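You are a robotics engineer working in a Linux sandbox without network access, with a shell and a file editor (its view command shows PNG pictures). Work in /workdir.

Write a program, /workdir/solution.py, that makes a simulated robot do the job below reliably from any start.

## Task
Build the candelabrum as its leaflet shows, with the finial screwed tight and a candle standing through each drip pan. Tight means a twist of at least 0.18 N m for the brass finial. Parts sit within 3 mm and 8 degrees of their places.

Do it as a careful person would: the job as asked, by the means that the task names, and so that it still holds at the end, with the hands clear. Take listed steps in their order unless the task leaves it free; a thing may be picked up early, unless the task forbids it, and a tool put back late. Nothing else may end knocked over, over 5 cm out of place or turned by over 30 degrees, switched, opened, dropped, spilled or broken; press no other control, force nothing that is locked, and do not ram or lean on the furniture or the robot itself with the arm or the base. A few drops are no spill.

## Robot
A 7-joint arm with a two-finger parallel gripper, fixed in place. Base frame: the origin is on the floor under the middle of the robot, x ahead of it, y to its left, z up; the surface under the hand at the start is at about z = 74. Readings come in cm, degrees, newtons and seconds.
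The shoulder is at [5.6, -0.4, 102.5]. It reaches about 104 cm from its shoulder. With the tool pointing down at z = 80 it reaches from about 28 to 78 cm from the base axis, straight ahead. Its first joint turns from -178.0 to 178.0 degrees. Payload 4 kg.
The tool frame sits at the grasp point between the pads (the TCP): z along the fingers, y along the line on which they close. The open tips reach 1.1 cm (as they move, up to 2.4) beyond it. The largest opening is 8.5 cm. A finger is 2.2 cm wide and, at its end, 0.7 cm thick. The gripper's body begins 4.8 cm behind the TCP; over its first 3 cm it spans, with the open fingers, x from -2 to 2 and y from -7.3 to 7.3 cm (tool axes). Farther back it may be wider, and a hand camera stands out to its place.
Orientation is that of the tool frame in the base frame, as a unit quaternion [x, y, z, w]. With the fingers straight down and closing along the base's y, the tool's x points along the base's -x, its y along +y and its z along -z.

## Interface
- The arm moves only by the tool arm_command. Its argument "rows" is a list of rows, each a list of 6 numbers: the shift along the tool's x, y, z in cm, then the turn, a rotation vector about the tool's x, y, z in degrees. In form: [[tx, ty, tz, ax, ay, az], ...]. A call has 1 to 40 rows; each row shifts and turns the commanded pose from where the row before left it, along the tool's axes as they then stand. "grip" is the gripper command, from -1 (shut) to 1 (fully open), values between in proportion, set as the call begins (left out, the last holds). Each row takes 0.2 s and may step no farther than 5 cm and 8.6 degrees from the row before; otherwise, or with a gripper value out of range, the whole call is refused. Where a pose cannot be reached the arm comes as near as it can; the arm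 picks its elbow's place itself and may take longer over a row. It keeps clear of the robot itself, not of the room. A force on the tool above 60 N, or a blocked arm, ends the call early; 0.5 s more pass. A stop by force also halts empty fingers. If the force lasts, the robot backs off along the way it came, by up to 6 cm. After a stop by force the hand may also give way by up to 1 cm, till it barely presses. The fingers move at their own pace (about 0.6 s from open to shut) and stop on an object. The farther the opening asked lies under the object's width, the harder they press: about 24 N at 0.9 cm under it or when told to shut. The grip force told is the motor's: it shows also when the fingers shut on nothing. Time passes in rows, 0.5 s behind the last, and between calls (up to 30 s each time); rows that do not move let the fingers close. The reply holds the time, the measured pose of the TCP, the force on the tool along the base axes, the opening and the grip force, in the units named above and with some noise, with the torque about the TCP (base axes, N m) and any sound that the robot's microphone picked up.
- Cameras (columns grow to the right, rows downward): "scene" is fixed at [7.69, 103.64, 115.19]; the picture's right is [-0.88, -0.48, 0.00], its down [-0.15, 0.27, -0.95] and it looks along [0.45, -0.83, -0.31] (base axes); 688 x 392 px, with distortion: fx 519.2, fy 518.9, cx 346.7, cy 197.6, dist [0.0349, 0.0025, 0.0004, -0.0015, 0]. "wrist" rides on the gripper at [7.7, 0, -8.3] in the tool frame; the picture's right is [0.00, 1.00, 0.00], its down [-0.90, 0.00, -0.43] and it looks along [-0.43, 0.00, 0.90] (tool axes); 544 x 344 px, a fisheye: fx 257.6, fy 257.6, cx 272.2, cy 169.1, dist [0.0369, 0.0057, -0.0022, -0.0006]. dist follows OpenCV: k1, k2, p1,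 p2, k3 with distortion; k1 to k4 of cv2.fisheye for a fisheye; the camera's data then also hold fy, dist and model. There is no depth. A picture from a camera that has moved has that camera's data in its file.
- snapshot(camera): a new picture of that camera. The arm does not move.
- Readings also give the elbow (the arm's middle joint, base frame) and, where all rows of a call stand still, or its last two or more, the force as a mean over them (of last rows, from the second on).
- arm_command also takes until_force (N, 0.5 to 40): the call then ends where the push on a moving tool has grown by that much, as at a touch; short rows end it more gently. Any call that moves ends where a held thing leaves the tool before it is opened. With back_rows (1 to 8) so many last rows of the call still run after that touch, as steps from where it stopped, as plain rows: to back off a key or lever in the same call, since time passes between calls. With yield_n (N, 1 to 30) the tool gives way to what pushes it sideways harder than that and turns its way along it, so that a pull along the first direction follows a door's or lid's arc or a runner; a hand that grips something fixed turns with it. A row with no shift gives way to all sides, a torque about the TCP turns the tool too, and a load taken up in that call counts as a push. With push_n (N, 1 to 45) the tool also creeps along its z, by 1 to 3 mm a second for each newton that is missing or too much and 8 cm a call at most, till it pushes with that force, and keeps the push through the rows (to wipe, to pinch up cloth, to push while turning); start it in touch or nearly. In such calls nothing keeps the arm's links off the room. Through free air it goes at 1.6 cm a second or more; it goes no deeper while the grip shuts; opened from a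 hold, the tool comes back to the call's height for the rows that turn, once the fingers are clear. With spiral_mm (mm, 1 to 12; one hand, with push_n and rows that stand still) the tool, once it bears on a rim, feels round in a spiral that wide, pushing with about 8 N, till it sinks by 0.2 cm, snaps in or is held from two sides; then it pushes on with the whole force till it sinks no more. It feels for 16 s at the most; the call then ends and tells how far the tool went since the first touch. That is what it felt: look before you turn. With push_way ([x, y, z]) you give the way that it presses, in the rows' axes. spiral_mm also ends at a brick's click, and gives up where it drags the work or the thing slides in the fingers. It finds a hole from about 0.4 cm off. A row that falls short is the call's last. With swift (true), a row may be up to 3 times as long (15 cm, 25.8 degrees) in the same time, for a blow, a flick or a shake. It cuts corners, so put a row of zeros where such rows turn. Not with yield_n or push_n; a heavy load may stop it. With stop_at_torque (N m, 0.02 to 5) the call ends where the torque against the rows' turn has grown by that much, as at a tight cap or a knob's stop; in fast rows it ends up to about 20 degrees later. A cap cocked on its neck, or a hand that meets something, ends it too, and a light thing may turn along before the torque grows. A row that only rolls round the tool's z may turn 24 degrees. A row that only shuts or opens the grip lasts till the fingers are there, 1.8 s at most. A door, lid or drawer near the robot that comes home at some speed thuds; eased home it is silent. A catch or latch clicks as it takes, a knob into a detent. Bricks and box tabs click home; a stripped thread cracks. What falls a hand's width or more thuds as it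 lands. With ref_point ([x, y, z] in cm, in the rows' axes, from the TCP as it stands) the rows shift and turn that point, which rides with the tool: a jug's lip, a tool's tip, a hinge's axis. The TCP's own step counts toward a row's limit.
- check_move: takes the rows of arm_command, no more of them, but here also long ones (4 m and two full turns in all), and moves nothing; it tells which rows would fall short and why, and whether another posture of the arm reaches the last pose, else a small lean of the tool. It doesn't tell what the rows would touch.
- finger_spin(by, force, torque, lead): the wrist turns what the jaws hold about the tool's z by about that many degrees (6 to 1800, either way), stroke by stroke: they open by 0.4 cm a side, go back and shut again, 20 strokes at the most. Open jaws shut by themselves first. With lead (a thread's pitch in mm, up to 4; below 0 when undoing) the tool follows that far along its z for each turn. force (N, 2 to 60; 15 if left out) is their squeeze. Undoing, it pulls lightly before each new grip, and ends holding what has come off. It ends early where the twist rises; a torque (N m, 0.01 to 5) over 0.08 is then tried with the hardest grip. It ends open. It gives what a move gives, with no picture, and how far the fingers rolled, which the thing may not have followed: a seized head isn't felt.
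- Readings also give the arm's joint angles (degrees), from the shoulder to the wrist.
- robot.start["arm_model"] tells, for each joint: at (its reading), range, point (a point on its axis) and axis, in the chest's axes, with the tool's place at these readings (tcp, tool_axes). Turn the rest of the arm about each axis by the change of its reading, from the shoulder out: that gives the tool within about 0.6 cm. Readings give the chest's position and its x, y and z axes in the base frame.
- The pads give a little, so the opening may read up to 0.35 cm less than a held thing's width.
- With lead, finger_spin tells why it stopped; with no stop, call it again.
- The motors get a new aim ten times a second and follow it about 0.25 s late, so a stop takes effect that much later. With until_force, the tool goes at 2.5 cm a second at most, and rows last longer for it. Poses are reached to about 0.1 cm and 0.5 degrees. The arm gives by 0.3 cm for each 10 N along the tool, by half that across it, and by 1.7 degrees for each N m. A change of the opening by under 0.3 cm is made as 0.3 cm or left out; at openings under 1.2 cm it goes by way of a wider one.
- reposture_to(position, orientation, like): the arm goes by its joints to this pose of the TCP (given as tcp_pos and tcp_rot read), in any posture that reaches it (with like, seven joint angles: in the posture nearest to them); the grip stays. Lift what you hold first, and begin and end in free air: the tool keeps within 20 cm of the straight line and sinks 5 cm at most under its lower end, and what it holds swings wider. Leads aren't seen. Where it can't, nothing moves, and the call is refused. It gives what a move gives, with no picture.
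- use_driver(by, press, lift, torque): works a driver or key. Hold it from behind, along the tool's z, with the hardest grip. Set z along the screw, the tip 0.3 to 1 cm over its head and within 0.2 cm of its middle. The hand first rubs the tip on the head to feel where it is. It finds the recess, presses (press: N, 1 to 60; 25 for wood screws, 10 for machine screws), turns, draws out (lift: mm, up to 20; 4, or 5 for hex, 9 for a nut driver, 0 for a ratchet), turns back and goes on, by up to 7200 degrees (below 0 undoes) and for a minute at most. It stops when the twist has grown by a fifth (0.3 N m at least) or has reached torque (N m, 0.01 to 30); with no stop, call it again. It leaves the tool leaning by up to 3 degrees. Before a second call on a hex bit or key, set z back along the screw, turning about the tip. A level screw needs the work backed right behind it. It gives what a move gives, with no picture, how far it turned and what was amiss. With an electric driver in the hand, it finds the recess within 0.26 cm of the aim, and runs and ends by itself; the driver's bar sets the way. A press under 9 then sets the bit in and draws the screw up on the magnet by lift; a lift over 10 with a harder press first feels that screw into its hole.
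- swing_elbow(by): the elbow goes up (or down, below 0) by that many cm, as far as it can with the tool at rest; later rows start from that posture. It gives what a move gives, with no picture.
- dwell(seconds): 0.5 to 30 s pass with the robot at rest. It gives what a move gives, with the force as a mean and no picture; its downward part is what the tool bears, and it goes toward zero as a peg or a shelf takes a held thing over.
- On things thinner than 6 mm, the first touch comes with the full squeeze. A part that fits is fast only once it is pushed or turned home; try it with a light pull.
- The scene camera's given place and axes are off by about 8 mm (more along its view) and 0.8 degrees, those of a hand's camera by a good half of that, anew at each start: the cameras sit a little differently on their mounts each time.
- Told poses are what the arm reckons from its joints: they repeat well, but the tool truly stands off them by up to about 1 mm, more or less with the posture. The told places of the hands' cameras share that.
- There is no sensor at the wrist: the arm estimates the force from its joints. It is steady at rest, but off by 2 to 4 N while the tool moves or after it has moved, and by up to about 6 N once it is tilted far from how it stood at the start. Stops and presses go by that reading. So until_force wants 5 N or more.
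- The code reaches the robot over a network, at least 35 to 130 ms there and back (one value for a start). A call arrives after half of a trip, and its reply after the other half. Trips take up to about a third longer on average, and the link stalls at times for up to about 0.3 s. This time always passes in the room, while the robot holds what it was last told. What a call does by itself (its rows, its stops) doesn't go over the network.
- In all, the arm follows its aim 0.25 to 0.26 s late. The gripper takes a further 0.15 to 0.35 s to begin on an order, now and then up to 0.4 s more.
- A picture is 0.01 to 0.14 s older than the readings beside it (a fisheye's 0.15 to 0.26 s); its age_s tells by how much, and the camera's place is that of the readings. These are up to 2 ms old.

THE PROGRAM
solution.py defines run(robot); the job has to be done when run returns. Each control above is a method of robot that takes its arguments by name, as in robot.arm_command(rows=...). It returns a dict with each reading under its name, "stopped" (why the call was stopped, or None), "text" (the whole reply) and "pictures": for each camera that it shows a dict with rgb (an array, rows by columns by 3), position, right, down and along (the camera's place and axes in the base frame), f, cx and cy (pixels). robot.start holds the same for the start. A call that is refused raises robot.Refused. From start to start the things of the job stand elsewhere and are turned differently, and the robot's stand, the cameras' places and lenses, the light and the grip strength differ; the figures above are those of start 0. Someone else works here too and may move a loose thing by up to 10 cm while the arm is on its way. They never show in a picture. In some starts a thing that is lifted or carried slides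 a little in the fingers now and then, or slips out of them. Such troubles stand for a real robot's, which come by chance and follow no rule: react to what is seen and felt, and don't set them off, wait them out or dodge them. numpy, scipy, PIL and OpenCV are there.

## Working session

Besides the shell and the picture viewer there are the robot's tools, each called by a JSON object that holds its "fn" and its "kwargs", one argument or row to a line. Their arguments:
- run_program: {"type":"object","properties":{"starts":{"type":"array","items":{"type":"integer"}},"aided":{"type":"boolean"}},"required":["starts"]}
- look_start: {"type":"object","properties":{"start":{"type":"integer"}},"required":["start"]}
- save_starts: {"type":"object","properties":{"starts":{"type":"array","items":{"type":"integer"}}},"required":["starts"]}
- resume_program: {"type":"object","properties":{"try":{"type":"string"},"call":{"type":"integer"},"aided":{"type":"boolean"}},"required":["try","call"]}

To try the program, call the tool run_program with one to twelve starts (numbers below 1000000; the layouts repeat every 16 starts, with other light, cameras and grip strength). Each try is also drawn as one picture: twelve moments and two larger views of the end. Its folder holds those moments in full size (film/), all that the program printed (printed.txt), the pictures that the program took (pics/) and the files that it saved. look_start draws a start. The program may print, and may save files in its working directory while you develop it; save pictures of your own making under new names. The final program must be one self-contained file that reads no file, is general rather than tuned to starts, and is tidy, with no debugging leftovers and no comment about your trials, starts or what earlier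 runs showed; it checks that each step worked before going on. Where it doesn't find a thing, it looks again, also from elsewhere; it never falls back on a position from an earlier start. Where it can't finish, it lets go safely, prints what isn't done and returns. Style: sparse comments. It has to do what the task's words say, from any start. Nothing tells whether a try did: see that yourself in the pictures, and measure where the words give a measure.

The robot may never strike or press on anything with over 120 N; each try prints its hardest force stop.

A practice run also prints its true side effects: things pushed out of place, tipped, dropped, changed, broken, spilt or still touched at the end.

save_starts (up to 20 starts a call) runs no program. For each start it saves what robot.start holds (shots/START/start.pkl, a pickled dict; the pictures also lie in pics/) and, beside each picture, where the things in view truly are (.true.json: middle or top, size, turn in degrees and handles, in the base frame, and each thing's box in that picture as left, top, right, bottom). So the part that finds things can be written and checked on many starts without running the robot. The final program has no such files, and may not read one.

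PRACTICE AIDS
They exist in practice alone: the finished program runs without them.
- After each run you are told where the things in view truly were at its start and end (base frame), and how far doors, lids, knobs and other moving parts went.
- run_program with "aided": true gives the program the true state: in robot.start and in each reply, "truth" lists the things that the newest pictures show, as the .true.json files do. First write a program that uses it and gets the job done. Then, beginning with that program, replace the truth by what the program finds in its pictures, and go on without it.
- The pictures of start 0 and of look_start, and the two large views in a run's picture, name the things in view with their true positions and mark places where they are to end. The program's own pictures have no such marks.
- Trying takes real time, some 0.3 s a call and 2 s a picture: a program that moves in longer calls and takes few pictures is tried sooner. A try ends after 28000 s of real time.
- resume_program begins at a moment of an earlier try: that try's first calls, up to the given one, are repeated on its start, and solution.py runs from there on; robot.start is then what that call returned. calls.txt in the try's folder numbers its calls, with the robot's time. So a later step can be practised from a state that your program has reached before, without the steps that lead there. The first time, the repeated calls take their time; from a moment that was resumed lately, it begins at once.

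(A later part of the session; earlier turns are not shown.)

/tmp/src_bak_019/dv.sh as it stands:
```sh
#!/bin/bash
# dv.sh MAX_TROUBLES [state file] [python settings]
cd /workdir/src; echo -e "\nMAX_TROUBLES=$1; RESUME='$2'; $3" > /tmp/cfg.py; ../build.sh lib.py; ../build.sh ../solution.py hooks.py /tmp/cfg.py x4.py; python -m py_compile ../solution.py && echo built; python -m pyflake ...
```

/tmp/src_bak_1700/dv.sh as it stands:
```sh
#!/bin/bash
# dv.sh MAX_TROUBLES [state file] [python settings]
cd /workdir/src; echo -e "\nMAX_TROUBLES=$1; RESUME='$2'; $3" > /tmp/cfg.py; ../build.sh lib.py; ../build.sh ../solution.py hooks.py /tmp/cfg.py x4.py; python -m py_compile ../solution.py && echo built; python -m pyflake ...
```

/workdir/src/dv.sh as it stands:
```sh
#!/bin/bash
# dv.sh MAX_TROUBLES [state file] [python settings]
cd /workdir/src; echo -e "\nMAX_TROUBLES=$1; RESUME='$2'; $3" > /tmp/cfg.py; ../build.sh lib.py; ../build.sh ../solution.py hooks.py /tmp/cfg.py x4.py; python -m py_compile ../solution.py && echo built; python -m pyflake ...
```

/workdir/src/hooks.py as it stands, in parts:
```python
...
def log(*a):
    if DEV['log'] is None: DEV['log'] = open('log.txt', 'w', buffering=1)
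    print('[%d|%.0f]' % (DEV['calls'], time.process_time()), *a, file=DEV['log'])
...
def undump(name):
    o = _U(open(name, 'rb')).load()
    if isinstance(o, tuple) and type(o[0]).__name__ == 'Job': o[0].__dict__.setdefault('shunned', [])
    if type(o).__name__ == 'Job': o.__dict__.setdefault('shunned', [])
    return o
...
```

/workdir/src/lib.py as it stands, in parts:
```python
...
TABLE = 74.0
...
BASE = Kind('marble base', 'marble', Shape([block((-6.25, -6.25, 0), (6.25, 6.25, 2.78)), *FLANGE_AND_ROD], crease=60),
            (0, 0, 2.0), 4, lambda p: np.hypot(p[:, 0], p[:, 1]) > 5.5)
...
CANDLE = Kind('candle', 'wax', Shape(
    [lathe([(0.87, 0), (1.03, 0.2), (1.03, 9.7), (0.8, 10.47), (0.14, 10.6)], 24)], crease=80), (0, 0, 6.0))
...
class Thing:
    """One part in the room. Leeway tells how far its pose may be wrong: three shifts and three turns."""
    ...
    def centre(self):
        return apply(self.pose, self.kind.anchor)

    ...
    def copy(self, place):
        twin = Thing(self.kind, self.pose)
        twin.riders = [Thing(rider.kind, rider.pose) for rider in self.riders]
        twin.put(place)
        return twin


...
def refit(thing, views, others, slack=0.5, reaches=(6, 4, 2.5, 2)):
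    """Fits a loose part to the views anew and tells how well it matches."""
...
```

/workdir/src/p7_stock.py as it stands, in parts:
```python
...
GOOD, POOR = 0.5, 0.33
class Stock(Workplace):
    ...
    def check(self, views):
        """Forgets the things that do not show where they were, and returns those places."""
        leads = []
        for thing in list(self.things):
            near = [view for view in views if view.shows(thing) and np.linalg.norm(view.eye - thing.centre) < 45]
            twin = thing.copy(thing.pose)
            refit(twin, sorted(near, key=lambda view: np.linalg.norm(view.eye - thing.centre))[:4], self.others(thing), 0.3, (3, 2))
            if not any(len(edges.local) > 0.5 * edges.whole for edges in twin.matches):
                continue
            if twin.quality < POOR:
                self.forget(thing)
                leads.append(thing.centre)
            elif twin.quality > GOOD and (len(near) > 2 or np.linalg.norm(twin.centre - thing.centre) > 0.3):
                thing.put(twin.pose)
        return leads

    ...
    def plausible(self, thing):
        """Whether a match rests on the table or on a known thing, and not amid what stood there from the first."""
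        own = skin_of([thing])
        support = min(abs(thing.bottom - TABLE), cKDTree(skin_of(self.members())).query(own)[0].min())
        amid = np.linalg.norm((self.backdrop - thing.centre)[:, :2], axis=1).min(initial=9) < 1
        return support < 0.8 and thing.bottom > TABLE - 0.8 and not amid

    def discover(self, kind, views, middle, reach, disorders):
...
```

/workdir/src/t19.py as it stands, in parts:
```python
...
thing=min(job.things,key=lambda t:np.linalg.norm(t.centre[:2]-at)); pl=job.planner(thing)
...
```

```bash
cd /workdir/src; cp -r /workdir/src /tmp/src_bak_020; for s in 17 21 24 18 19 20 41 44; do echo "== $s"; W=170 ./lg.sh 020_start$s | grep "TROUBLE\|GONE\|COAX\|NOT SEAT\|DRAG\|CLEAR\|SPARE\|DONE\|park\|SURVEY"; done; cat lg.sh
```

```text
== 17
[0|1] TROUBLE nothing has been seen yet []
[0|1] SURVEY 0
[54|4] TROUBLE the marble base was not found []
[54|4] SURVEY 0
[161|33] PLAN SPARE arm at [84.77 39.66 75.52] tilt 85 cost 5.8 (pick lean 38 roll 0, o1.6, b5) -> park [36.48 50.37 74.61] tilt 85
[367|58] PLAN finial at [51.41 0.34 75.38] tilt 88 cost 3.6 (pick lean -38 roll 0, o1.6, b5) -> park [46.86 -9.91 74. ] tilt 0
[706|124] DONE
== 21
[0|1] TROUBLE nothing has been seen yet []
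[0|1] SURVEY 0
[56|20] SURVEY 13
[149|41] PLAN SPARE arm at [ 54.35 -11.23 75.44] tilt 85 cost 3.6 (pick lean -2 roll -0, o1.6, b5) -> park [ 37.81 -34.64 74.61] tilt 85
[356|79] PLAN SPARE finial at [ 63.94 -72.3 75.4 ] tilt 87 cost 8.4 (pick lean 50 roll -3, o1.6, b5) -> park [ 38.26 -45.44 75.39] tilt 90
[388|82] PLAN finial at [ 39.46 -43.74 75.39] tilt 90 cost 3.6 (pick lean -40 roll -0, o1.6, b5) -> park [ 39.36 -43.53 74. ] tilt 0
[729|150] DONE
== 24
[0|1] TROUBLE nothing has been seen yet []
[0|1] SURVEY 0
[218|78] PLAN SPARE arm at [53.11 25.15 75.63] tilt 75 cost 5.1 (pick lean -5 roll -1, o1.6, b5) -> park [50.58 -0.3 74.61] tilt 85
[250|90] PLAN arm at [42.47 -2.55 75.52] tilt 85 cost 2.6 (pick lean -45 roll 0, o1.6, b5) -> park [ 40.25 -28.54 76.28] tilt 20
[363|105] PLAN finial at [64.92 0.84 75.36] tilt 88 cost 6.0 (pick lean -22 roll 0, o1.6, b5) -> park [ 45.16 -29.13 75.39] tilt 90
[395|108] PLAN finial at [ 43.68 -30.84 75.39] tilt 88 cost 3.4 (pick lean -38 roll -0, o1.6, b5) -> park [ 44.06 -31.03 74. ] tilt 0
[410|108] TROUBLE the hand was stopped on its way: stopped in row 3: the held thing left the tool; the commanded pose is now the measured one []
[423|111] PLAN finial at [ 43.87 -30.98 75.37] tilt 92 cost 5.1 (pick lean 62 roll 0, o1.6, b5) -> park [ 44.06 -31.03 74. ] tilt 0
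[552|129] GONE [array([ 57.95, -21.47, 75.2 ])]
[552|129] TROUBLE something is no longer where it was [array([ 57.95, -21.47, 75.2 ])]
[768|168] GONE [array([66.31, 14.53, 75.99])]
[768|168] TROUBLE something is no longer where it was [array([66.31, 14.53, 75.99])]
[825|198] DONE
== 18
[0|1] TROUBLE nothing has been seen yet []
[0|1] SURVEY 0
[147|35] GONE [array([47.97, 27.29, 81.22])]
[147|35] TROUBLE something is no longer where it was [array([47.97, 27.29, 81.22])]
[177|38] TROUBLE the hand was stopped on its way: stopped in row 5: the held thing left the tool; the commanded pose is now the measured one []
[296|65] PLAN SPARE arm at [52.55 50.28 75.52] tilt 85 cost 3.9 (pick lean 8 roll 0, o1.6, b5) -> park [37.81 55.01 74.61] tilt 85
[398|79] PLAN finial at [ 53.37 -11.54 75.39] tilt 88 cost 3.6 (pick lean -48 roll -0, o1.6, b5) -> park [ 49.53 -23.36 74. ] tilt 0
[696|143] TROUBLE there is no way to grasp the candle [array([48. , 27.25, 79.35])]
[752|166] DONE
== 19
[0|1] TROUBLE nothing has been seen yet []
[0|1] SURVEY 0
[111|30] PLAN SPARE arm at [78.41 42.42 75.56] tilt 85 cost 6.0 (pick lean -28 roll 0, o1.6, b5) -> park [36.33 21.19 74.61] tilt 85
[210|43] GONE [array([52.92, 36.54, 81.21])]
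[210|43] TROUBLE something is no longer where it was [array([52.92, 36.54, 81.21])]
[282|54] GONE [array([47.3 , 38.74, 81.21])]
[282|54] TROUBLE something is no longer where it was [array([47.3 , 38.74, 81.21])]
[362|67] PLAN finial at [64.4 -9.94 75.44] tilt 88 cost 5.2 (pick lean -18 roll 0, o1.6, b5) -> park [61.95 -0.53 74. ] tilt 0
[422|73] COAXED grope h 0.80
[673|135] TROUBLE there is no way to grasp the candle [array([52.56, 36.69, 79.58])]
[685|139] NOT SEATED candle
[738|159] DONE
== 20
[0|1] TROUBLE nothing has been seen yet []
[0|1] SURVEY 0
[59|24] SURVEY 13
[132|35] GONE [array([ 53.79, -28.82, 75.6 ])]
[132|35] TROUBLE something is no longer where it was [array([ 53.79, -28.82, 75.6 ])]
[283|147] DRAG arm [61.95 17.74 75.55] [59.13 18.33 78.73] lean 0 [3.06 7.39 0. ]
[294|148] TROUBLE the arm lay too tight to be grasped [array([65.01, 25.13, 75.55])]
[378|163] PLAN finial at [53.82 11.61 75.41] tilt 87 cost 5.1 (pick lean -47 roll -0, o1.6, b11) -> park [ 47.57 -24.8 74. ] tilt 0
[610|202] COAXED rock h 2.20
[734|238] DONE
== 41
[0|1] TROUBLE nothing has been seen yet []
[0|1] SURVEY 0
[109|31] PLAN SPARE arm at [65.01 40.63 75.5 ] tilt 85 cost 7.8 (pick lean 36 roll -5, o1.6, b5) -> park [53.77 7.36 74.61] tilt 85
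[140|42] PLAN SPARE arm at [63.15 53.35 76.15] tilt 84 cost 8.5 (pick lean 14 roll -0, o0.9, b5) -> park [ 39.49 -16.06 74.61] tilt 85
[349|69] PLAN finial at [61.92 -4.66 75.36] tilt 91 cost 3.3 (pick lean -1 roll 0, o1.6, b5) -> park [55.33 -1.44 75.39] tilt 90
[381|71] PLAN finial at [54.58 0.71 75.39] tilt 92 cost 3.8 (pick lean -42 roll 0, o1.6, b5) -> park [52.23 0.46 74. ] tilt 0
[722|141] DONE
== 44
[0|1] TROUBLE nothing has been seen yet []
[0|1] SURVEY 0
[52|18] GONE [array([ 60.24, -54.02, 77.9 ])]
[52|18] TROUBLE something is no longer where it was [array([ 60.24, -54.02, 77.9 ])]
[218|44] GONE [array([57. , -6.18, 81.2 ])]
[218|44] TROUBLE something is no longer where it was [array([57. , -6.18, 81.2 ])]
[318|60] PLAN finial at [ 65.43 -62.45 75.4 ] tilt 86 cost 5.3 (pick lean 34 roll 0, o1.6, b5) -> park [ 42.32 -41.64 75.39] tilt 90
[360|65] PLAN finial at [ 40.31 -42.26 75.37] tilt 91 cost 3.7 (pick lean -41 roll -0, o1.6, b5) -> park [ 40.42 -42.74 74. ] tilt 0
[704|130] DONE
#!/bin/bash
# lg.sh RUN [pattern to drop]
grep -v "  look\|CHECKP\|LOWER h" /workdir/runs/$1/log.txt | awk '!/^\[[0-9|]*\]     (repost|arm_co)/ || /stopped|click|sound|thud|left the/' | sed -E 's/: the force on the tool changed by as much as was asked.*/ FORCE/; s/  +/ /g' | grep -v "${2:-XXXX}" | cut -c1-${W:-170}
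```

```bash
cd /workdir/src; for s in "18 14[0-9]\|15[0-9]\|16[0-9]" "19 2[01][0-9]\|27[0-9]\|28[0-9]\|6[6-9][0-9]" "44 21[0-9]" "24 76[0-9]\|77[0-9]"; do set -- $s; echo "== $1"; grep "^\[\($2\)|" ../runs/020_start$1/log.txt | grep -v "repost\|arm_co\|CHECKP" | cut -c1-200; done; cat show.py
```

```text
== 18
[143|34]   look 33
[147|34]   look 34
[147|35]   GONE [array([47.97, 27.29, 81.22])]
[147|35] TROUBLE something is no longer where it was [array([47.97, 27.29, 81.22])]
[152|35]   look 35
[156|35]   look 36
[160|35]   look 37
[160|36] STOCK lacking []
[160|37] PLAN arm at [52.52 47.62 77.8 ] tilt 16 cost 0.9 (pick lean -8 roll 6, o1.6, b5) -> GOAL
[167|37]   look 38
== 19
[203|41] LOWERED h 2.37
[205|41]   look 39
[205|41]   held q 0.66  d [-0.01 -0.03 -0.01] [-0.15 -0.07  0.2 ] tilt 0.6 true 1 [ 0.02 -0.11 -0.09]
[210|41]   look 40
[210|43]   held q 0.76  d [ 0.   -0.02 -0.01] [-0.26 -0.1  -0.13] tilt 0.5 true 1 [ 0.01 -0.1  -0.12]
[210|43]   GONE [array([52.92, 36.54, 81.21])]
[210|43] TROUBLE something is no longer where it was [array([52.92, 36.54, 81.21])]
[214|43]   look 41
[218|43]   look 42
[270|53] LOWERED h 0.20
[272|53]   look 52
[272|54]   held q 0.60 SLID d [ 0.3  -0.05 -0.67] [-0.33 -0.3   0.85] tilt 1.5 true 1 [-0.04 -0.08 -0.08]
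[276|54]   look 53
[276|54]   seen arm 0.03 (q 0.65 off [0.02 0.07 0.03] tilt 2.4) (q 0.47 off [0.07 0.09 0.66] tilt 2.3)
[276|54] SEATED arm
[276|54] PLAN arm at [38.36 29.11 75.53] tilt 85 cost 3.4 (pick lean -35 roll -0, o1.6, b5) -> GOAL
[282|54]   look 54
[282|54]   GONE [array([47.3 , 38.74, 81.21])]
[282|54] TROUBLE something is no longer where it was [array([47.3 , 38.74, 81.21])]
[286|55]   look 55
[660|123]   look 119
[660|123]   held q 0.82 SLID d [ 0.08 -0.03 -0.27] [-0.02 -0.38  0.03] tilt 1.6 true 1 [-0.04  0.03 -0.26]
[660|124]   sight base [65.8  28.58 74.  ] yaw -4.0 q 0.80 goal [55.61 29.29 89.56]
[663|124]   look 120
[663|124]   held q 0.71 SLID d [ 0.08 -0.03 -0.26] [-0.04 -0.65 -0.03] tilt 2.4 true 2 [-0.05  0.03 -0.25]
[663|126]   sight base [65.78 28.61 73.99] yaw -4.0 q 0.76 goal [55.61 29.32 89.56]
[669|126] LOWERED h 0.16
[673|126]   look 121
[673|126]   seen candle 0.05 (q 0.67 off [0.   0.   0.05] tilt 2.0) (q 0.54 off [ 0.01 -0.02  0.68] tilt 1.6)
[673|126] SEATED candle
[673|128] PLAN None
[673|135] TROUBLE there is no way to grasp the candle [array([52.56, 36.69, 79.58])]
[677|135]   look 122
[681|135]   look 123
[685|135]   look 124
[685|139]   seen candle None (q 0.10 off [-0.02  0.   -0.01] tilt 1.4) (q 0.09 off [-0.    0.    0.72] tilt 1.7)
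[685|139] NOT SEATED candle
[685|140] ASTRAY candle lacking 1
[688|140]   look 125
[692|140]   look 126
[696|140]   look 127
[696|142] STOCK lacking []
[696|142] PLAN candle at [52.73 36.64 81.19] tilt 0 cost 0.5 (pick lean 30 roll -0, o1.6, b5) -> GOAL
== 44
[211|41] PICKED moved [ 0.   -0.05 -0.03] open 2.88
[211|41] PUT arm [ 64.09 -26.35  88.18] lean -0
[215|41]   look 43
[215|42]   held q 0.73  d [-0.01  0.05 -0.02] [-0.22 -0.02 -0.04] tilt 0.1 true 0 [0.02 0.01 0.09]
[215|43]   sight base [ 64.4  -28.31  73.99] yaw 100.2 q 0.84 goal [ 64.08 -26.37  88.19]
[218|43]   look 44
[218|44]   held q 0.76  d [-0.01  0.05 -0.02] [-0.23 -0.02  0.02] tilt 0.1 true 0 [ 0.   -0.01  0.09]
[218|44]   GONE [array([57.  , -6.18, 81.2 ])]
[218|44] TROUBLE something is no longer where it was [array([57.  , -6.18, 81.2 ])]
== 24
[764|167]   look 136
[768|168]   look 137
[768|168]   GONE [array([66.31, 14.53, 75.99])]
[768|168] TROUBLE something is no longer where it was [array([66.31, 14.53, 75.99])]
[773|168]   look 138
[777|168]   look 139
import sys,importlib.util,numpy as np,cv2
sys.path.insert(0,'/workdir/src')
from mont import mont
src=open('/workdir/src/lib.py').read()+open('/workdir/src/hooks.py').read()
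exec(compile(src,'lib','exec'))
exec(open('/workdir/src/dev.py').read().split('np.set_printoptions(precision=2,suppress=True,linewidth=160)')[1])
def getview(run,n):
    v,th,truth=undump(f'/workdir/runs/{run}/view_{n:03d}.pkl'); things=[Thing(k,p) for k,p in th]
    load=v.load; v.load=None
    return v,things,truth
if __name__=='__main__':
    scale=float(sys.argv[1]); cols=int(sys.argv[2]); ims=[]; labels=[]
    for a in sys.argv[3:]:
        run,ns=a.split(':')
        for n in map(int,ns.split(',')):
            v,things,_=getview(run,n); ims.append(overlay(v,things,scale) if things else cv2.resize(v.rgb[:,:,::-1],None,fx=scale,fy=scale)); labels.append(f'{run}:{n}')
    mont(ims,cols,'/workdir/v/a.png',labels)
```

```bash
cd /workdir/src; python show.py 1.6 2 020_start18:34 020_start19:40,54 020_start44:44 020_start24:137 020_start19:124
```

```text
(no output)
```

View /workdir/v/a.png

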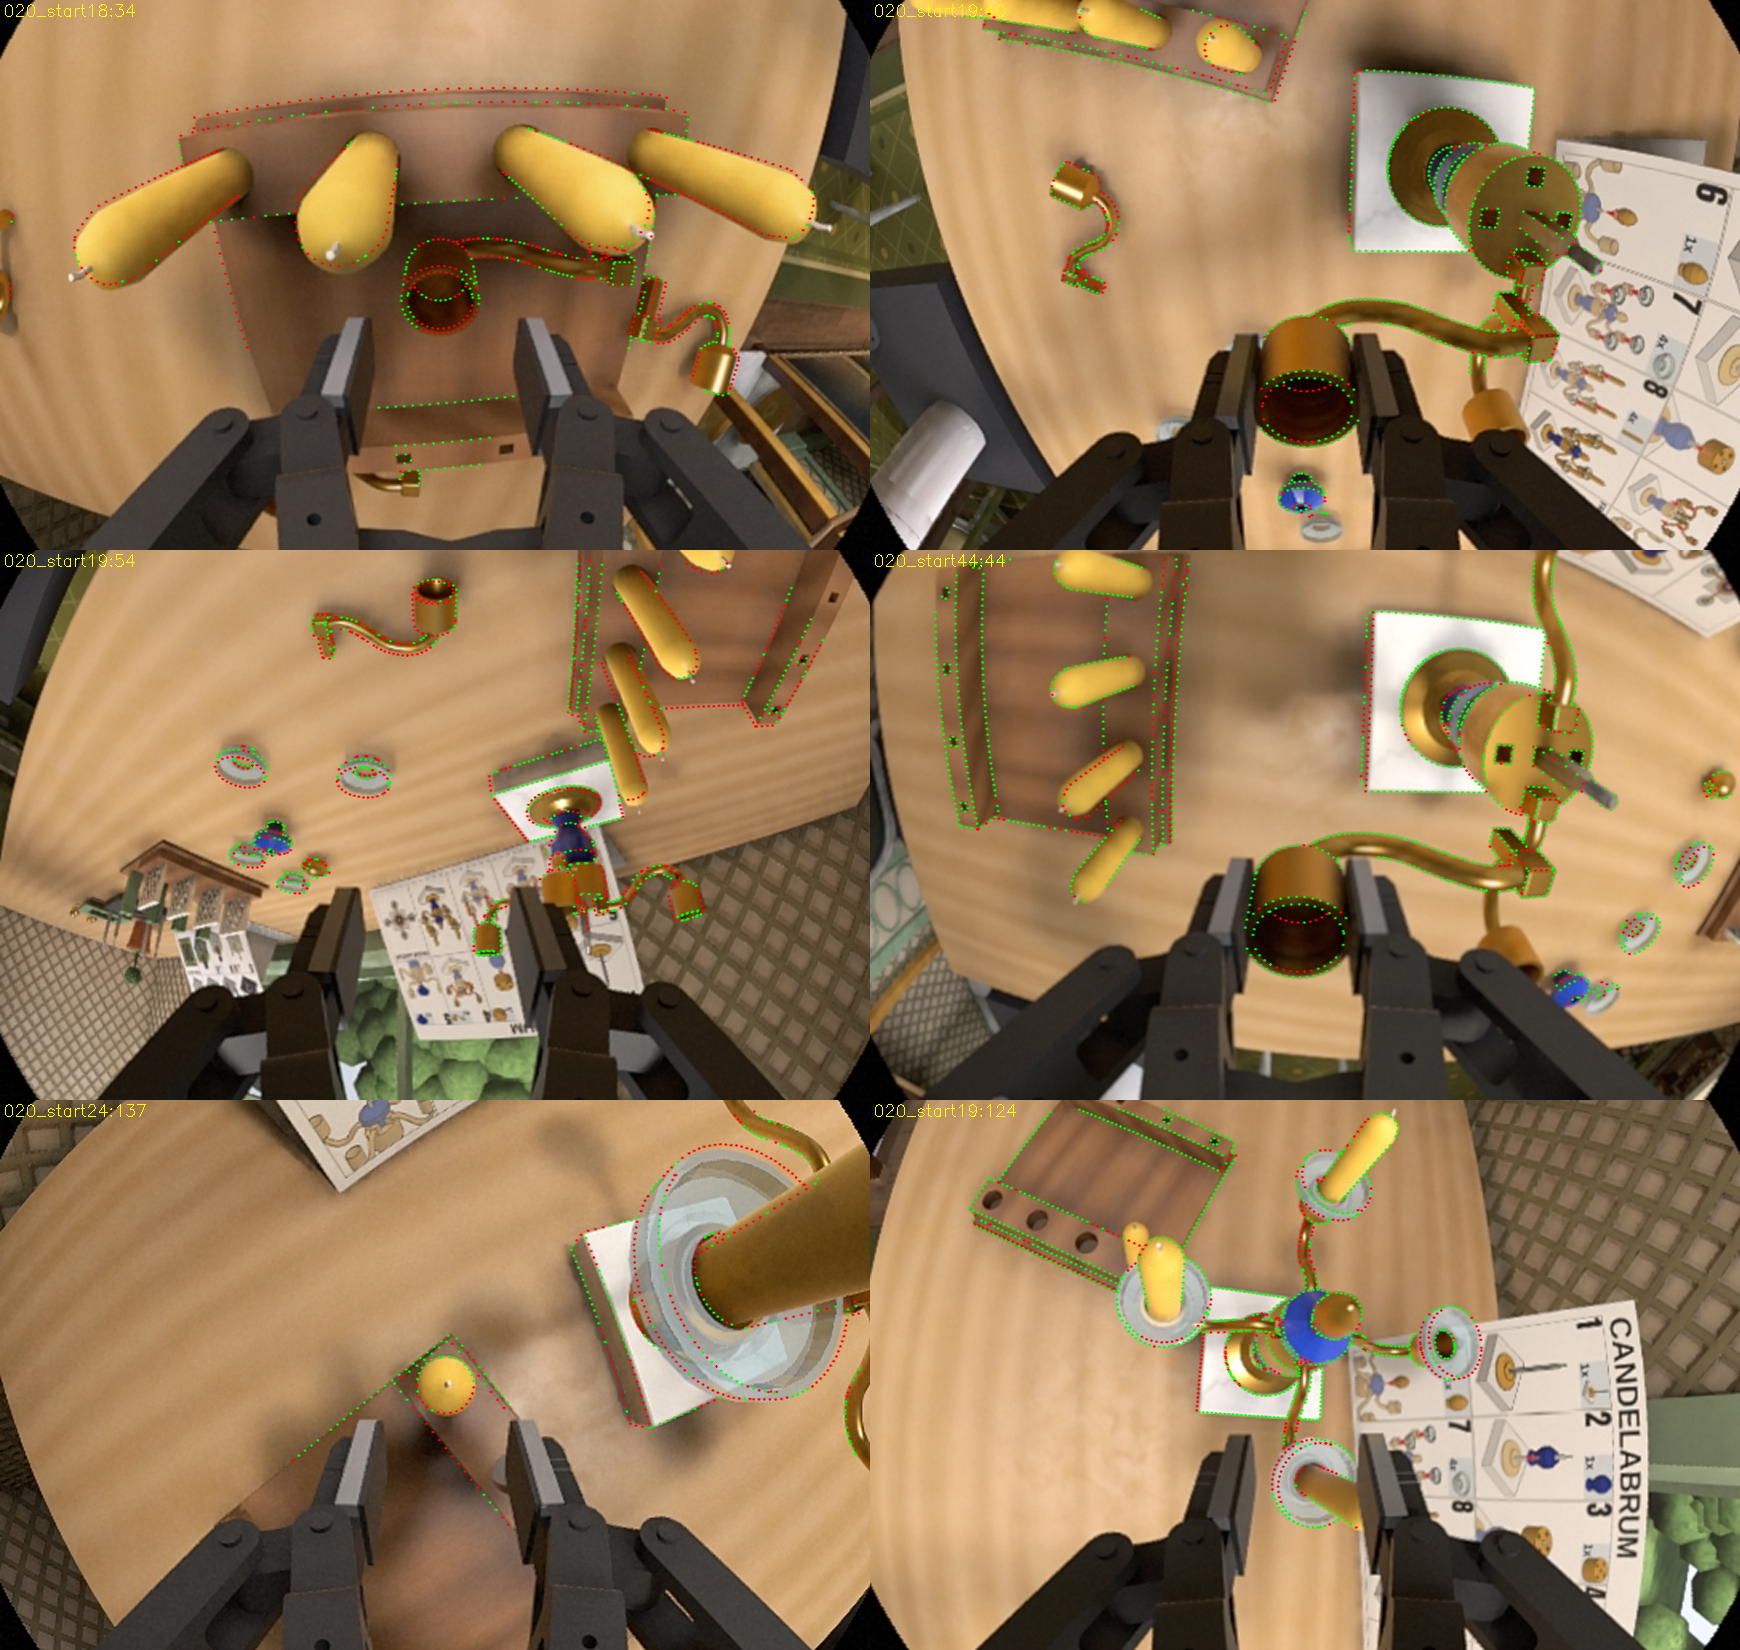

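```bash
cd /workdir/src; cat > /tmp/g.py <<'E'
import sys
exec(compile(open('/workdir/src/lib.py').read()+open('/workdir/src/hooks.py').read(),'lib','exec'))
import glob,re
for run,n,at in [('020_start18',34,(47.97,27.29)),('020_start19',40,(52.9,36.5)),('020_start19',54,(47.3,38.7)),('020_start44',44,(57,-6.2)),('020_start24',137,(66.3,14.5)),('020_start24',None,(57.95,-21.47)),('020_start20',None,(53.8,-28.8)),('020_start44',None,(60.2,-54))]:
    if n is None:
        L=open(f'/workdir/runs/{run}/log.txt').read().split('\n')
        k=next(i for i,l in enumerate(L) if 'GONE' in l and np.linalg.norm(np.array(re.findall(r'-?\d+\.\d*',l.split('GONE')[1])[:2],float)-at)<1)
        n=next(int(l.split()[-1]) for l in L[k::-1] if '  look' in l)
    v,th,truth=undump(f'/workdir/runs/{run}/view_{n:03d}.pkl'); things=[Thing(k,p) for k,p in th]
    if v.load: things=things[:-1]
    t=min(things,key=lambda t:np.linalg.norm(t.centre[:2]-at)+5*(t.kind is not BASE)*(n==137))
    others=[o for o in things if o is not t]
    if t.kind is BASE:
        t.riders=[o for o in others if o.centre[2]>80 and np.linalg.norm((o.centre-t.centre)[:2])<12]; others=[o for o in others if o not in t.riders]
    out=[]
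    for slack,reaches in ((0.3,(3,2)),(0.3,(7,4,2.5,2)),(0.5,(9,6,4,2.5,2))):
        w=t.copy(t.pose); q=refit(w,[v],others,slack,reaches); out.append('%.2f %s t%.1f %d/%d'%(q,w.centre-t.centre,w.tilt,sum(len(e.local) for e in w.matches),sum(e.whole for e in w.matches)))
    print(run,n,t.kind.name,'%.1f'%t.tilt,*out,sep=' | ')
E
python /tmp/g.py; sed -n 1,400p p3_vision.py | sed -n '/^class Edges/,$p'
```

```text
020_start18 | 34 | candle | 1.0 | 0.30 [-0.08 -0.01 -0.02] t1.6 40/59 | 0.55 [-0.04  0.08  0.03] t1.1 43/60 | 0.54 [-0.04  0.08  0.03] t1.0 43/60
020_start19 | 40 | candle | 0.6 | 0.33 [ 0.01 -0.05 -0.01] t0.6 21/33 | 0.67 [-0.3   0.27 -0.01] t0.4 23/35 | 0.67 [-0.31  0.28 -0.01] t0.3 23/35
020_start19 | 54 | candle | 0.7 | 0.16 [ 0.04  0.04 -0.01] t0.7 43/58 | 0.74 [-0.16  0.41 -0.01] t0.3 42/58 | 0.72 [-0.18  0.41 -0.  ] t0.3 42/58
020_start44 | 44 | candle | 0.2 | 0.18 [ 0.21 -0.03 -0.  ] t0.3 35/50 | 0.60 [0.16 0.26 0.01] t0.5 35/50 | 0.61 [0.17 0.25 0.  ] t0.5 35/50
020_start24 | 137 | marble base | 0.1 | 0.33 [ 0.04 -0.01 -0.  ] t0.1 326/1003 | 0.40 [0.07 0.03 0.01] t0.2 326/1007 | 0.40 [0.07 0.03 0.01] t0.2 325/1006
020_start24 | 99 | drip pan | 0.0 | 0.00 [-0.05  0.05 -0.  ] t0.0 170/170 | 0.00 [ 0.04 -0.19 -0.  ] t0.0 163/163 | 0.00 [ 0.2 -0.4 -0. ] t0.0 163/163
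020_start20 | 34 | hub | 0.0 | 0.00 [ 0.06 -0.01 -0.  ] t0.0 174/174 | 0.01 [ 0.06  0.18 -0.  ] t0.0 174/174 | 0.01 [ 0.06  0.19 -0.  ] t0.0 174/174
020_start44 | 15 | stem | 0.0 | 0.00 [-0.04  0.    0.  ] t0.0 141/141 | 0.00 [-0.03 -0.01  0.  ] t0.0 141/141 | 0.00 [-0.01  0.09  0.  ] t0.0 141/141
class Edges:
    """The picture edges nearest to a thing's outline in one view."""

    def __init__(self, thing, view, others, reach):
        eye = apply(inverse(thing.pose), view.eye)
        scale = view.lens.focal[0] / np.linalg.norm(thing.shape.middle - eye)
        spacing = max(3.0 / scale, thing.shape.radius / 30)
        local, along, outward, rim = thing.shape.outline(eye, spacing)
        along, outward = along @ thing.pose[:3, :3].T, outward @ thing.pose[:3, :3].T
        points = apply(thing.pose, local)
        pixels = view.project(points)
        across = unit((view.project(points + 0.01 * along) - pixels)[:, ::-1] * [1, -1])
        across *= np.sign(((view.project(points + 0.01 * outward) - pixels) * across).sum(1) + 1e-12)[:, None]
        keep = ~view.hidden(points + 0.02 * outward, [thing], hand=False)
        self.whole = keep.sum()
        keep &= view.lens.covers(pixels, reach + 3)
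        aside = unit(np.cross(along, points - view.eye)) * 2.0 / scale
        others = [*others, view.load] if view.load and view.load is not thing else others
        for side in (aside, -aside):
            keep[keep] = ~view.hidden(points[keep] + side[keep], others, 0.25)
        self.thing, self.view = thing, view
        self.local, self.pixels, self.across, self.rim = local[keep], pixels[keep], across[keep], rim[keep]
        self.search(reach)

    def search(self, reach):
        steps = np.arange(-reach - 2, reach + 2.01, 0.5)
        lines = self.pixels[:, None] + self.across[:, None] * steps[:, None]
        sideways = self.across[:, None, ::-1] * [1, -1]
        rgb = self.view.rgb.astype(np.float32)
        colours = sum(sample(rgb, lines + k * sideways) for k in (-1, 0, 1)) / 3
        slope = np.linalg.norm(colours[:, 4:] - colours[:, :-4], axis=2)[:, 1:-1]
        slope /= np.sqrt(colours.mean((1, 2)) + 20)[:, None]
        likeness = sample(self.view.material(self.thing.kind.sheen), lines)
        drop = (likeness[:, :-6] - likeness[:, 6:]) * self.rim[:, None]
        offsets = steps[3:-3]
        peak = (slope[:, 1:-1] >= slope[:, :-2]) & (slope[:, 1:-1] > slope[:, 2:])
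        merit = np.minimum(slope / 4, 1) ** 0.7 * np.clip(1 + 2.5 * drop, 0.3, None) * np.exp(-0.5 * (offsets / reach) ** 2)
        best = np.argmax(merit[:, 1:-1] * peak, axis=1) + 1
        rows = np.arange(len(best))
        before, top, after = (slope[rows, best + k] for k in (-1, 0, 1))
        offset = offsets[best] + 0.25 * np.clip((before - after) / np.minimum(before - 2 * top + after, -1e-6), -1, 1)
        self.target = self.pixels + self.across * offset[:, None]
        self.weight = ramp(top, 0.6, 2.5) * peak[rows, best - 1]
        self.contrast = drop[:, len(offsets) // 2]

    def residuals(self):
        return ((self.target - self.view.project(apply(self.thing.pose, self.local))) * self.across).sum(1)

    def slopes(self, pivot):
        """How the residuals fall with a small move of the thing, and with one of the camera."""
        camera = self.view.camera
        points = apply(self.thing.pose, self.local)
        seen = apply(inverse(camera), points)
        project = self.view.lens.project
        gain = np.column_stack([((project(seen + step) - project(seen)) * self.across).sum(1) for step in 1e-3 * np.eye(3)]) * 1e3
        world = gain @ camera[:3, :3].T
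        degree = np.pi / 180
        return np.c_[world, np.cross(points - pivot, world) * degree], -np.c_[gain, np.cross(seen, gain) * degree]


def tukey(residuals, limit):
    return np.clip(1 - (residuals / limit) ** 2, 0, 1) ** 2


def fit(things, views, others=(), reaches=(6, 4, 2.5, 2), calibrate=None):
    """Moves the things, as far as their leeway allows, till their outlines lie on the edges in the views."""
    count = 6 * len(things) + 6
    begun = [(thing.pose.copy(), thing.pivot) for thing in things]
    everything = list(dict.fromkeys(member for thing in (*things, *others) for member in thing.group))
    for reach in reaches:
        found = [(k, Edges(member, view, [other for other in everything if other is not member], reach))
                 for k, thing in enumerate(things) for member in thing.group for view in views if view.shows(member)]
        found = [(k, edges) for k, edges in found if len(edges.local) > 5]
        for _ in range(3):
            normal, pull = np.eye(count) * 1e-6, np.zeros(count)
            for k, edges in found:
                residuals = edges.residuals()
                own, camera = edges.slopes(things[k].pivot)
                weight = edges.weight * tukey(residuals, 0.3 + 0.7 * reach) / (1 + len(residuals) / 100)
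                slopes = np.c_[own, camera * (edges.view.lens is calibrate)]
                slots = np.r_[6 * k:6 * k + 6, count - 6:count]
                normal[np.ix_(slots, slots)] += slopes.T @ (slopes * weight[:, None])
                pull[slots] += slopes.T @ (weight * residuals)
            for k, (thing, (start, pivot)) in enumerate(zip(things, begun)):
                frame = np.kron(np.eye(2), thing.leeway_axes)
                stiffness = frame @ np.diag(1 / np.square(thing.leeway)) @ frame.T
                normal[6 * k:6 * k + 6, 6 * k:6 * k + 6] += stiffness
                pull[6 * k:6 * k + 6] -= stiffness @ np.r_[thing.pivot - pivot, rotation_between(start, thing.pose)]
            if calibrate:
                stiffness = 1 / np.square([0.5, 0.5, 1.0, 0.6, 0.6, 0.6])
                normal[-6:, -6:] += np.diag(stiffness)
                pull[-6:] -= stiffness * np.r_[calibrate.error[:3, 3], rotation_between(np.eye(4), calibrate.error)]
            step = np.linalg.solve(normal, pull).reshape(-1, 6)
            for thing, move in zip(things, step):
                thing.put(pose(move[:3]) @ spun(thing.pose, move[3:], thing.pivot))
            if calibrate:
                calibrate.error = calibrate.error @ pose(step[-1, :3]) @ turn(*step[-1, 3:])
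    for k, thing in enumerate(things):
        thing.matches = [edges for j, edges in found if j == k]
    return [agreement(thing.matches) for thing in things]


def agreement(matches):
    """The share of the outline that lies on an edge."""
    total = sum(len(edges.local) for edges in matches)
    return sum((np.minimum(2 * edges.weight, 1) * tukey(edges.residuals(), 2.0)).sum() for edges in matches) / (total + 10)
```

```bash
cd /workdir/src; python - <<'E'
p='p7_stock.py'; s=open(p).read()
s=s.replace('''            twin = thing.copy(thing.pose)
            refit(twin, sorted(near, key=lambda view: np.linalg.norm(view.eye - thing.centre))[:4], self.others(thing), 0.3, (3, 2))
''','''            near = sorted(near, key=lambda view: np.linalg.norm(view.eye - thing.centre))[:4]
            twin = thing.copy(thing.pose)
            if refit(twin, near, self.others(thing), 0.3, (3, 2)) < GOOD:
                refit(twin, near, self.others(thing), 0.3, (7, 4, 2.5, 2))
''')
s=s.replace('''        return support < 0.8 and thing.bottom > TABLE - 0.8 and not amid
''','''        on_its_wick = thing.kind is CANDLE and thing.tilt > 150
        return support < 0.8 and thing.bottom > TABLE - 0.8 and not amid and not on_its_wick
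''')
open(p,'w').write(s)
E
W=200 ./lg.sh 020_start19 | awk -F'[][|]' '$2>=405 && $2<=430'; W=200 ./lg.sh 020_start20 | awk -F'[][|]' '($2>=270 && $2<=325) || ($2>=598 && $2<=625)'
```

```text
[409|70] PICKED moved [-0. -0.01 0.03] open 2.75
[409|70] PUT finial [65.7 28.7 92.27] lean -0
[413|71] held q 0.64 SLID d [ 0.04 -0.02 -0.24] [ 0.01 2.19 -0.01] tilt 2.3 
[413|71] sight base [65.66 28.54 74.02] yaw -4.1 q 0.79 goal [65.67 28.56 92.27]
[416|72] held q 0.65 SLID d [ 0.11 -0.03 -0.31] [ 0.01 0.94 -0. ] tilt 1.1 
[416|73] sight base [65.65 28.53 74.02] yaw -4.1 q 0.81 goal [65.68 28.54 92.27]
[421|73] arm_co {'rows': 37, 'until_force': 7} t730 [65.72 28.64 96.55] F [-0.5 0.7 0.7] M [-0.15 0.11 0.1 ] o 2.75 g 24.5 stopped in row 10 FORCE
[421|73] LOWERED h 1.42
[422|73] arm_co {'rows': 5, 'push_n': 7, 'push_way': [0.020808577887135173, -0.009330052611574546, 0.9997399427874135], 'spiral_mm': 4} t733 [65.62 28.7 95.93] F [-0.1 0.3 1.6] M [-0.12 -0.02 0.18] o 
[422|73] COAXED grope h 0.80
[424|73] held q 0.57 SLID d [-0.12 -0.02 -0.08] [ 0.01 4.75 -0.01] tilt 3.8 
[425|74] finger {'by': 1080, 'force': 15, 'torque': 0.28, 'lead': 1.25} t807 [65.6 28.68 95.62] F [0.6 0.2 0.7] M [ 0.03 -0.08 0.21] o 4.15 g 0.0 mean force: [0.62, 0.06, 0.69]|fingers rolled: 910.0|s
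[427|74] seen finial 0.55 (q 0.44 off [0. 0.06 0.15] tilt 0.1) (q 0.70 off [-0.08 -0.02 0.55] tilt 0.2)
[428|74] finger {'by': 1080, 'force': 15, 'torque': 0.28, 'lead': 1.25} t880 [65.58 28.7 95.31] F [0.7 0.5 1.4] M [-0.12 -0.09 0.22] o 4.15 g 0.1 mean force: [0.7, 0.42, 1.41]|fingers rolled: 900.0|st
[430|75] seen finial 0.16 (q 0.68 off [-0.04 0.01 0.16] tilt 0.5) (q 0.29 off [-0.04 0. 0.62] tilt 0.2)
[271|117] held q 0.72 d [-0. 0.04 -0.01] [-0.25 0.05 -0.17] tilt 0.0 true 0 [-0.08 0. -0.03]
[271|117] sight base [41.75 17. 73.98] yaw 16.8 q 0.73 goal [39.84 16.42 88.17]
[277|117] arm_co {'rows': 24, 'until_force': 7} t564 [31.58 15.41 91.1 ] F [-0.3 -3.2 1. ] M [ 0.08 0.12 -0.31] o 2.88 g 29.4 stopped in row 17 FORCE
[277|117] LOWERED h -0.00
[279|118] held q 0.69 d [-0.01 0.04 -0.01] [-0.42 0.02 -0.16] tilt 0.4 true 0 [-0.02 0.02 -0.05]
[283|118] seen arm -0.03 (q 0.75 off [-0.01 -0. -0.03] tilt 2.1) (q 0.31 off [-0.03 -0.02 0.78] tilt 2.0)
[283|118] SEATED arm
[283|141] PLAN None
[283|147] DRAG arm [61.95 17.74 75.55] [59.13 18.33 78.73] lean 0 [3.06 7.39 0. ]
[294|148] TROUBLE the arm lay too tight to be grasped [array([65.01, 25.13, 75.55])]
[309|152] STOCK lacking []
[309|153] PLAN arm at [64.84 24.01 75.52] tilt 85 cost 2.9 (pick lean -45 roll -0, o1.6, b5) -> GOAL
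[324|154] PICKED moved [-0. 0.04 0.01] open 2.88
[324|154] PUT arm [43.49 17.44 88.17] lean 40
[600|200] held q 0.42 d [-0.03 0.05 -0.02] [-0.03 -0.11 -0.09] tilt 2.1 true 1 [-0.09 -0.05 0.04]
[600|201] sight base [41.66 16.92 74. ] yaw 17.0 q 0.80 goal [44.61 7.14 89.56]
[603|201] held q 0.53 SLID d [-0.24 -0.01 0.09] [ 0.14 -3.52 -0.03] tilt 2.5 true 1 [-0.38 0.15 0.23]
[603|202] sight base [41.68 16.94 74. ] yaw 17.0 q 0.82 goal [44.63 7.17 89.56]
[608|202] arm_co {'rows': 8, 'until_force': 9} t1360 [ 44.92 6.69 101.9 ] F [2.4 0.6 4.3] M [-0.11 0.23 0.11] o 2.09 g 30.2 stopped in row 8 FORCE
[609|202] arm_co {'rows': 9, 'until_force': 7} t1361 [ 44.94 6.7 101.9 ] F [1. 0.1 5.1] M [-0.08 0. 0.09] o 2.09 g 29.6 stopped in row 5 FORCE
[609|202] LOWERED h 2.24
[610|202] COAXED rock h 2.20
[615|203] held q 0.58 d [-0.04 0.04 -0.03] [-0.01 -0.53 -0.1 ] tilt 4.9 true 4 [-0.13 -0.06 0.03]
[615|204] sight base [41.68 16.94 73.99] yaw 17.0 q 0.79 goal [44.66 7.18 89.56]
[621|204] arm_co {'rows': 23, 'until_force': 7} t1387 [44.89 6.67 99.4 ] F [2.4 0.5 3.3] M [-0.15 0.1 -0.02] o 2.09 g 29.8 stopped in row 21 FORCE
[621|204] LOWERED h -0.09
[625|204] seen candle 0.01 (q 0.67 off [-0. -0.01 0.01] tilt 2.0) (q 0.56 off [-0.03 0.01 0.61] tilt 1.5)
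[625|204] SEATED candle
[625|207] PLAN candle at [51.22 32.61 81.21] tilt 0 cost 0.1 (pick lean 0 roll 0, o1.6, b5) -> GOAL
```

```bash
cd /workdir/src; ./dv.sh 14 "" ""; timeout 500 python smoke.py 2>&1 | tail -13
```

```text
built
advance Trouble the finial does not go home
False 7
advance2 None
unscrew Trouble the finial does not screw down
retire None
inspect Trouble the finished piece does not look right
recover None
coax None
candle Trouble the candle does not go home
drag Trouble the arm lay too tight to be grasped
rec None
['marble base', 'rack', 'crown', 'candle', 'candle', 'candle', 'candle', 'drip pan', 'drip pan', 'drip pan', 'drip pan', 'finial', 'arm', 'arm']
```

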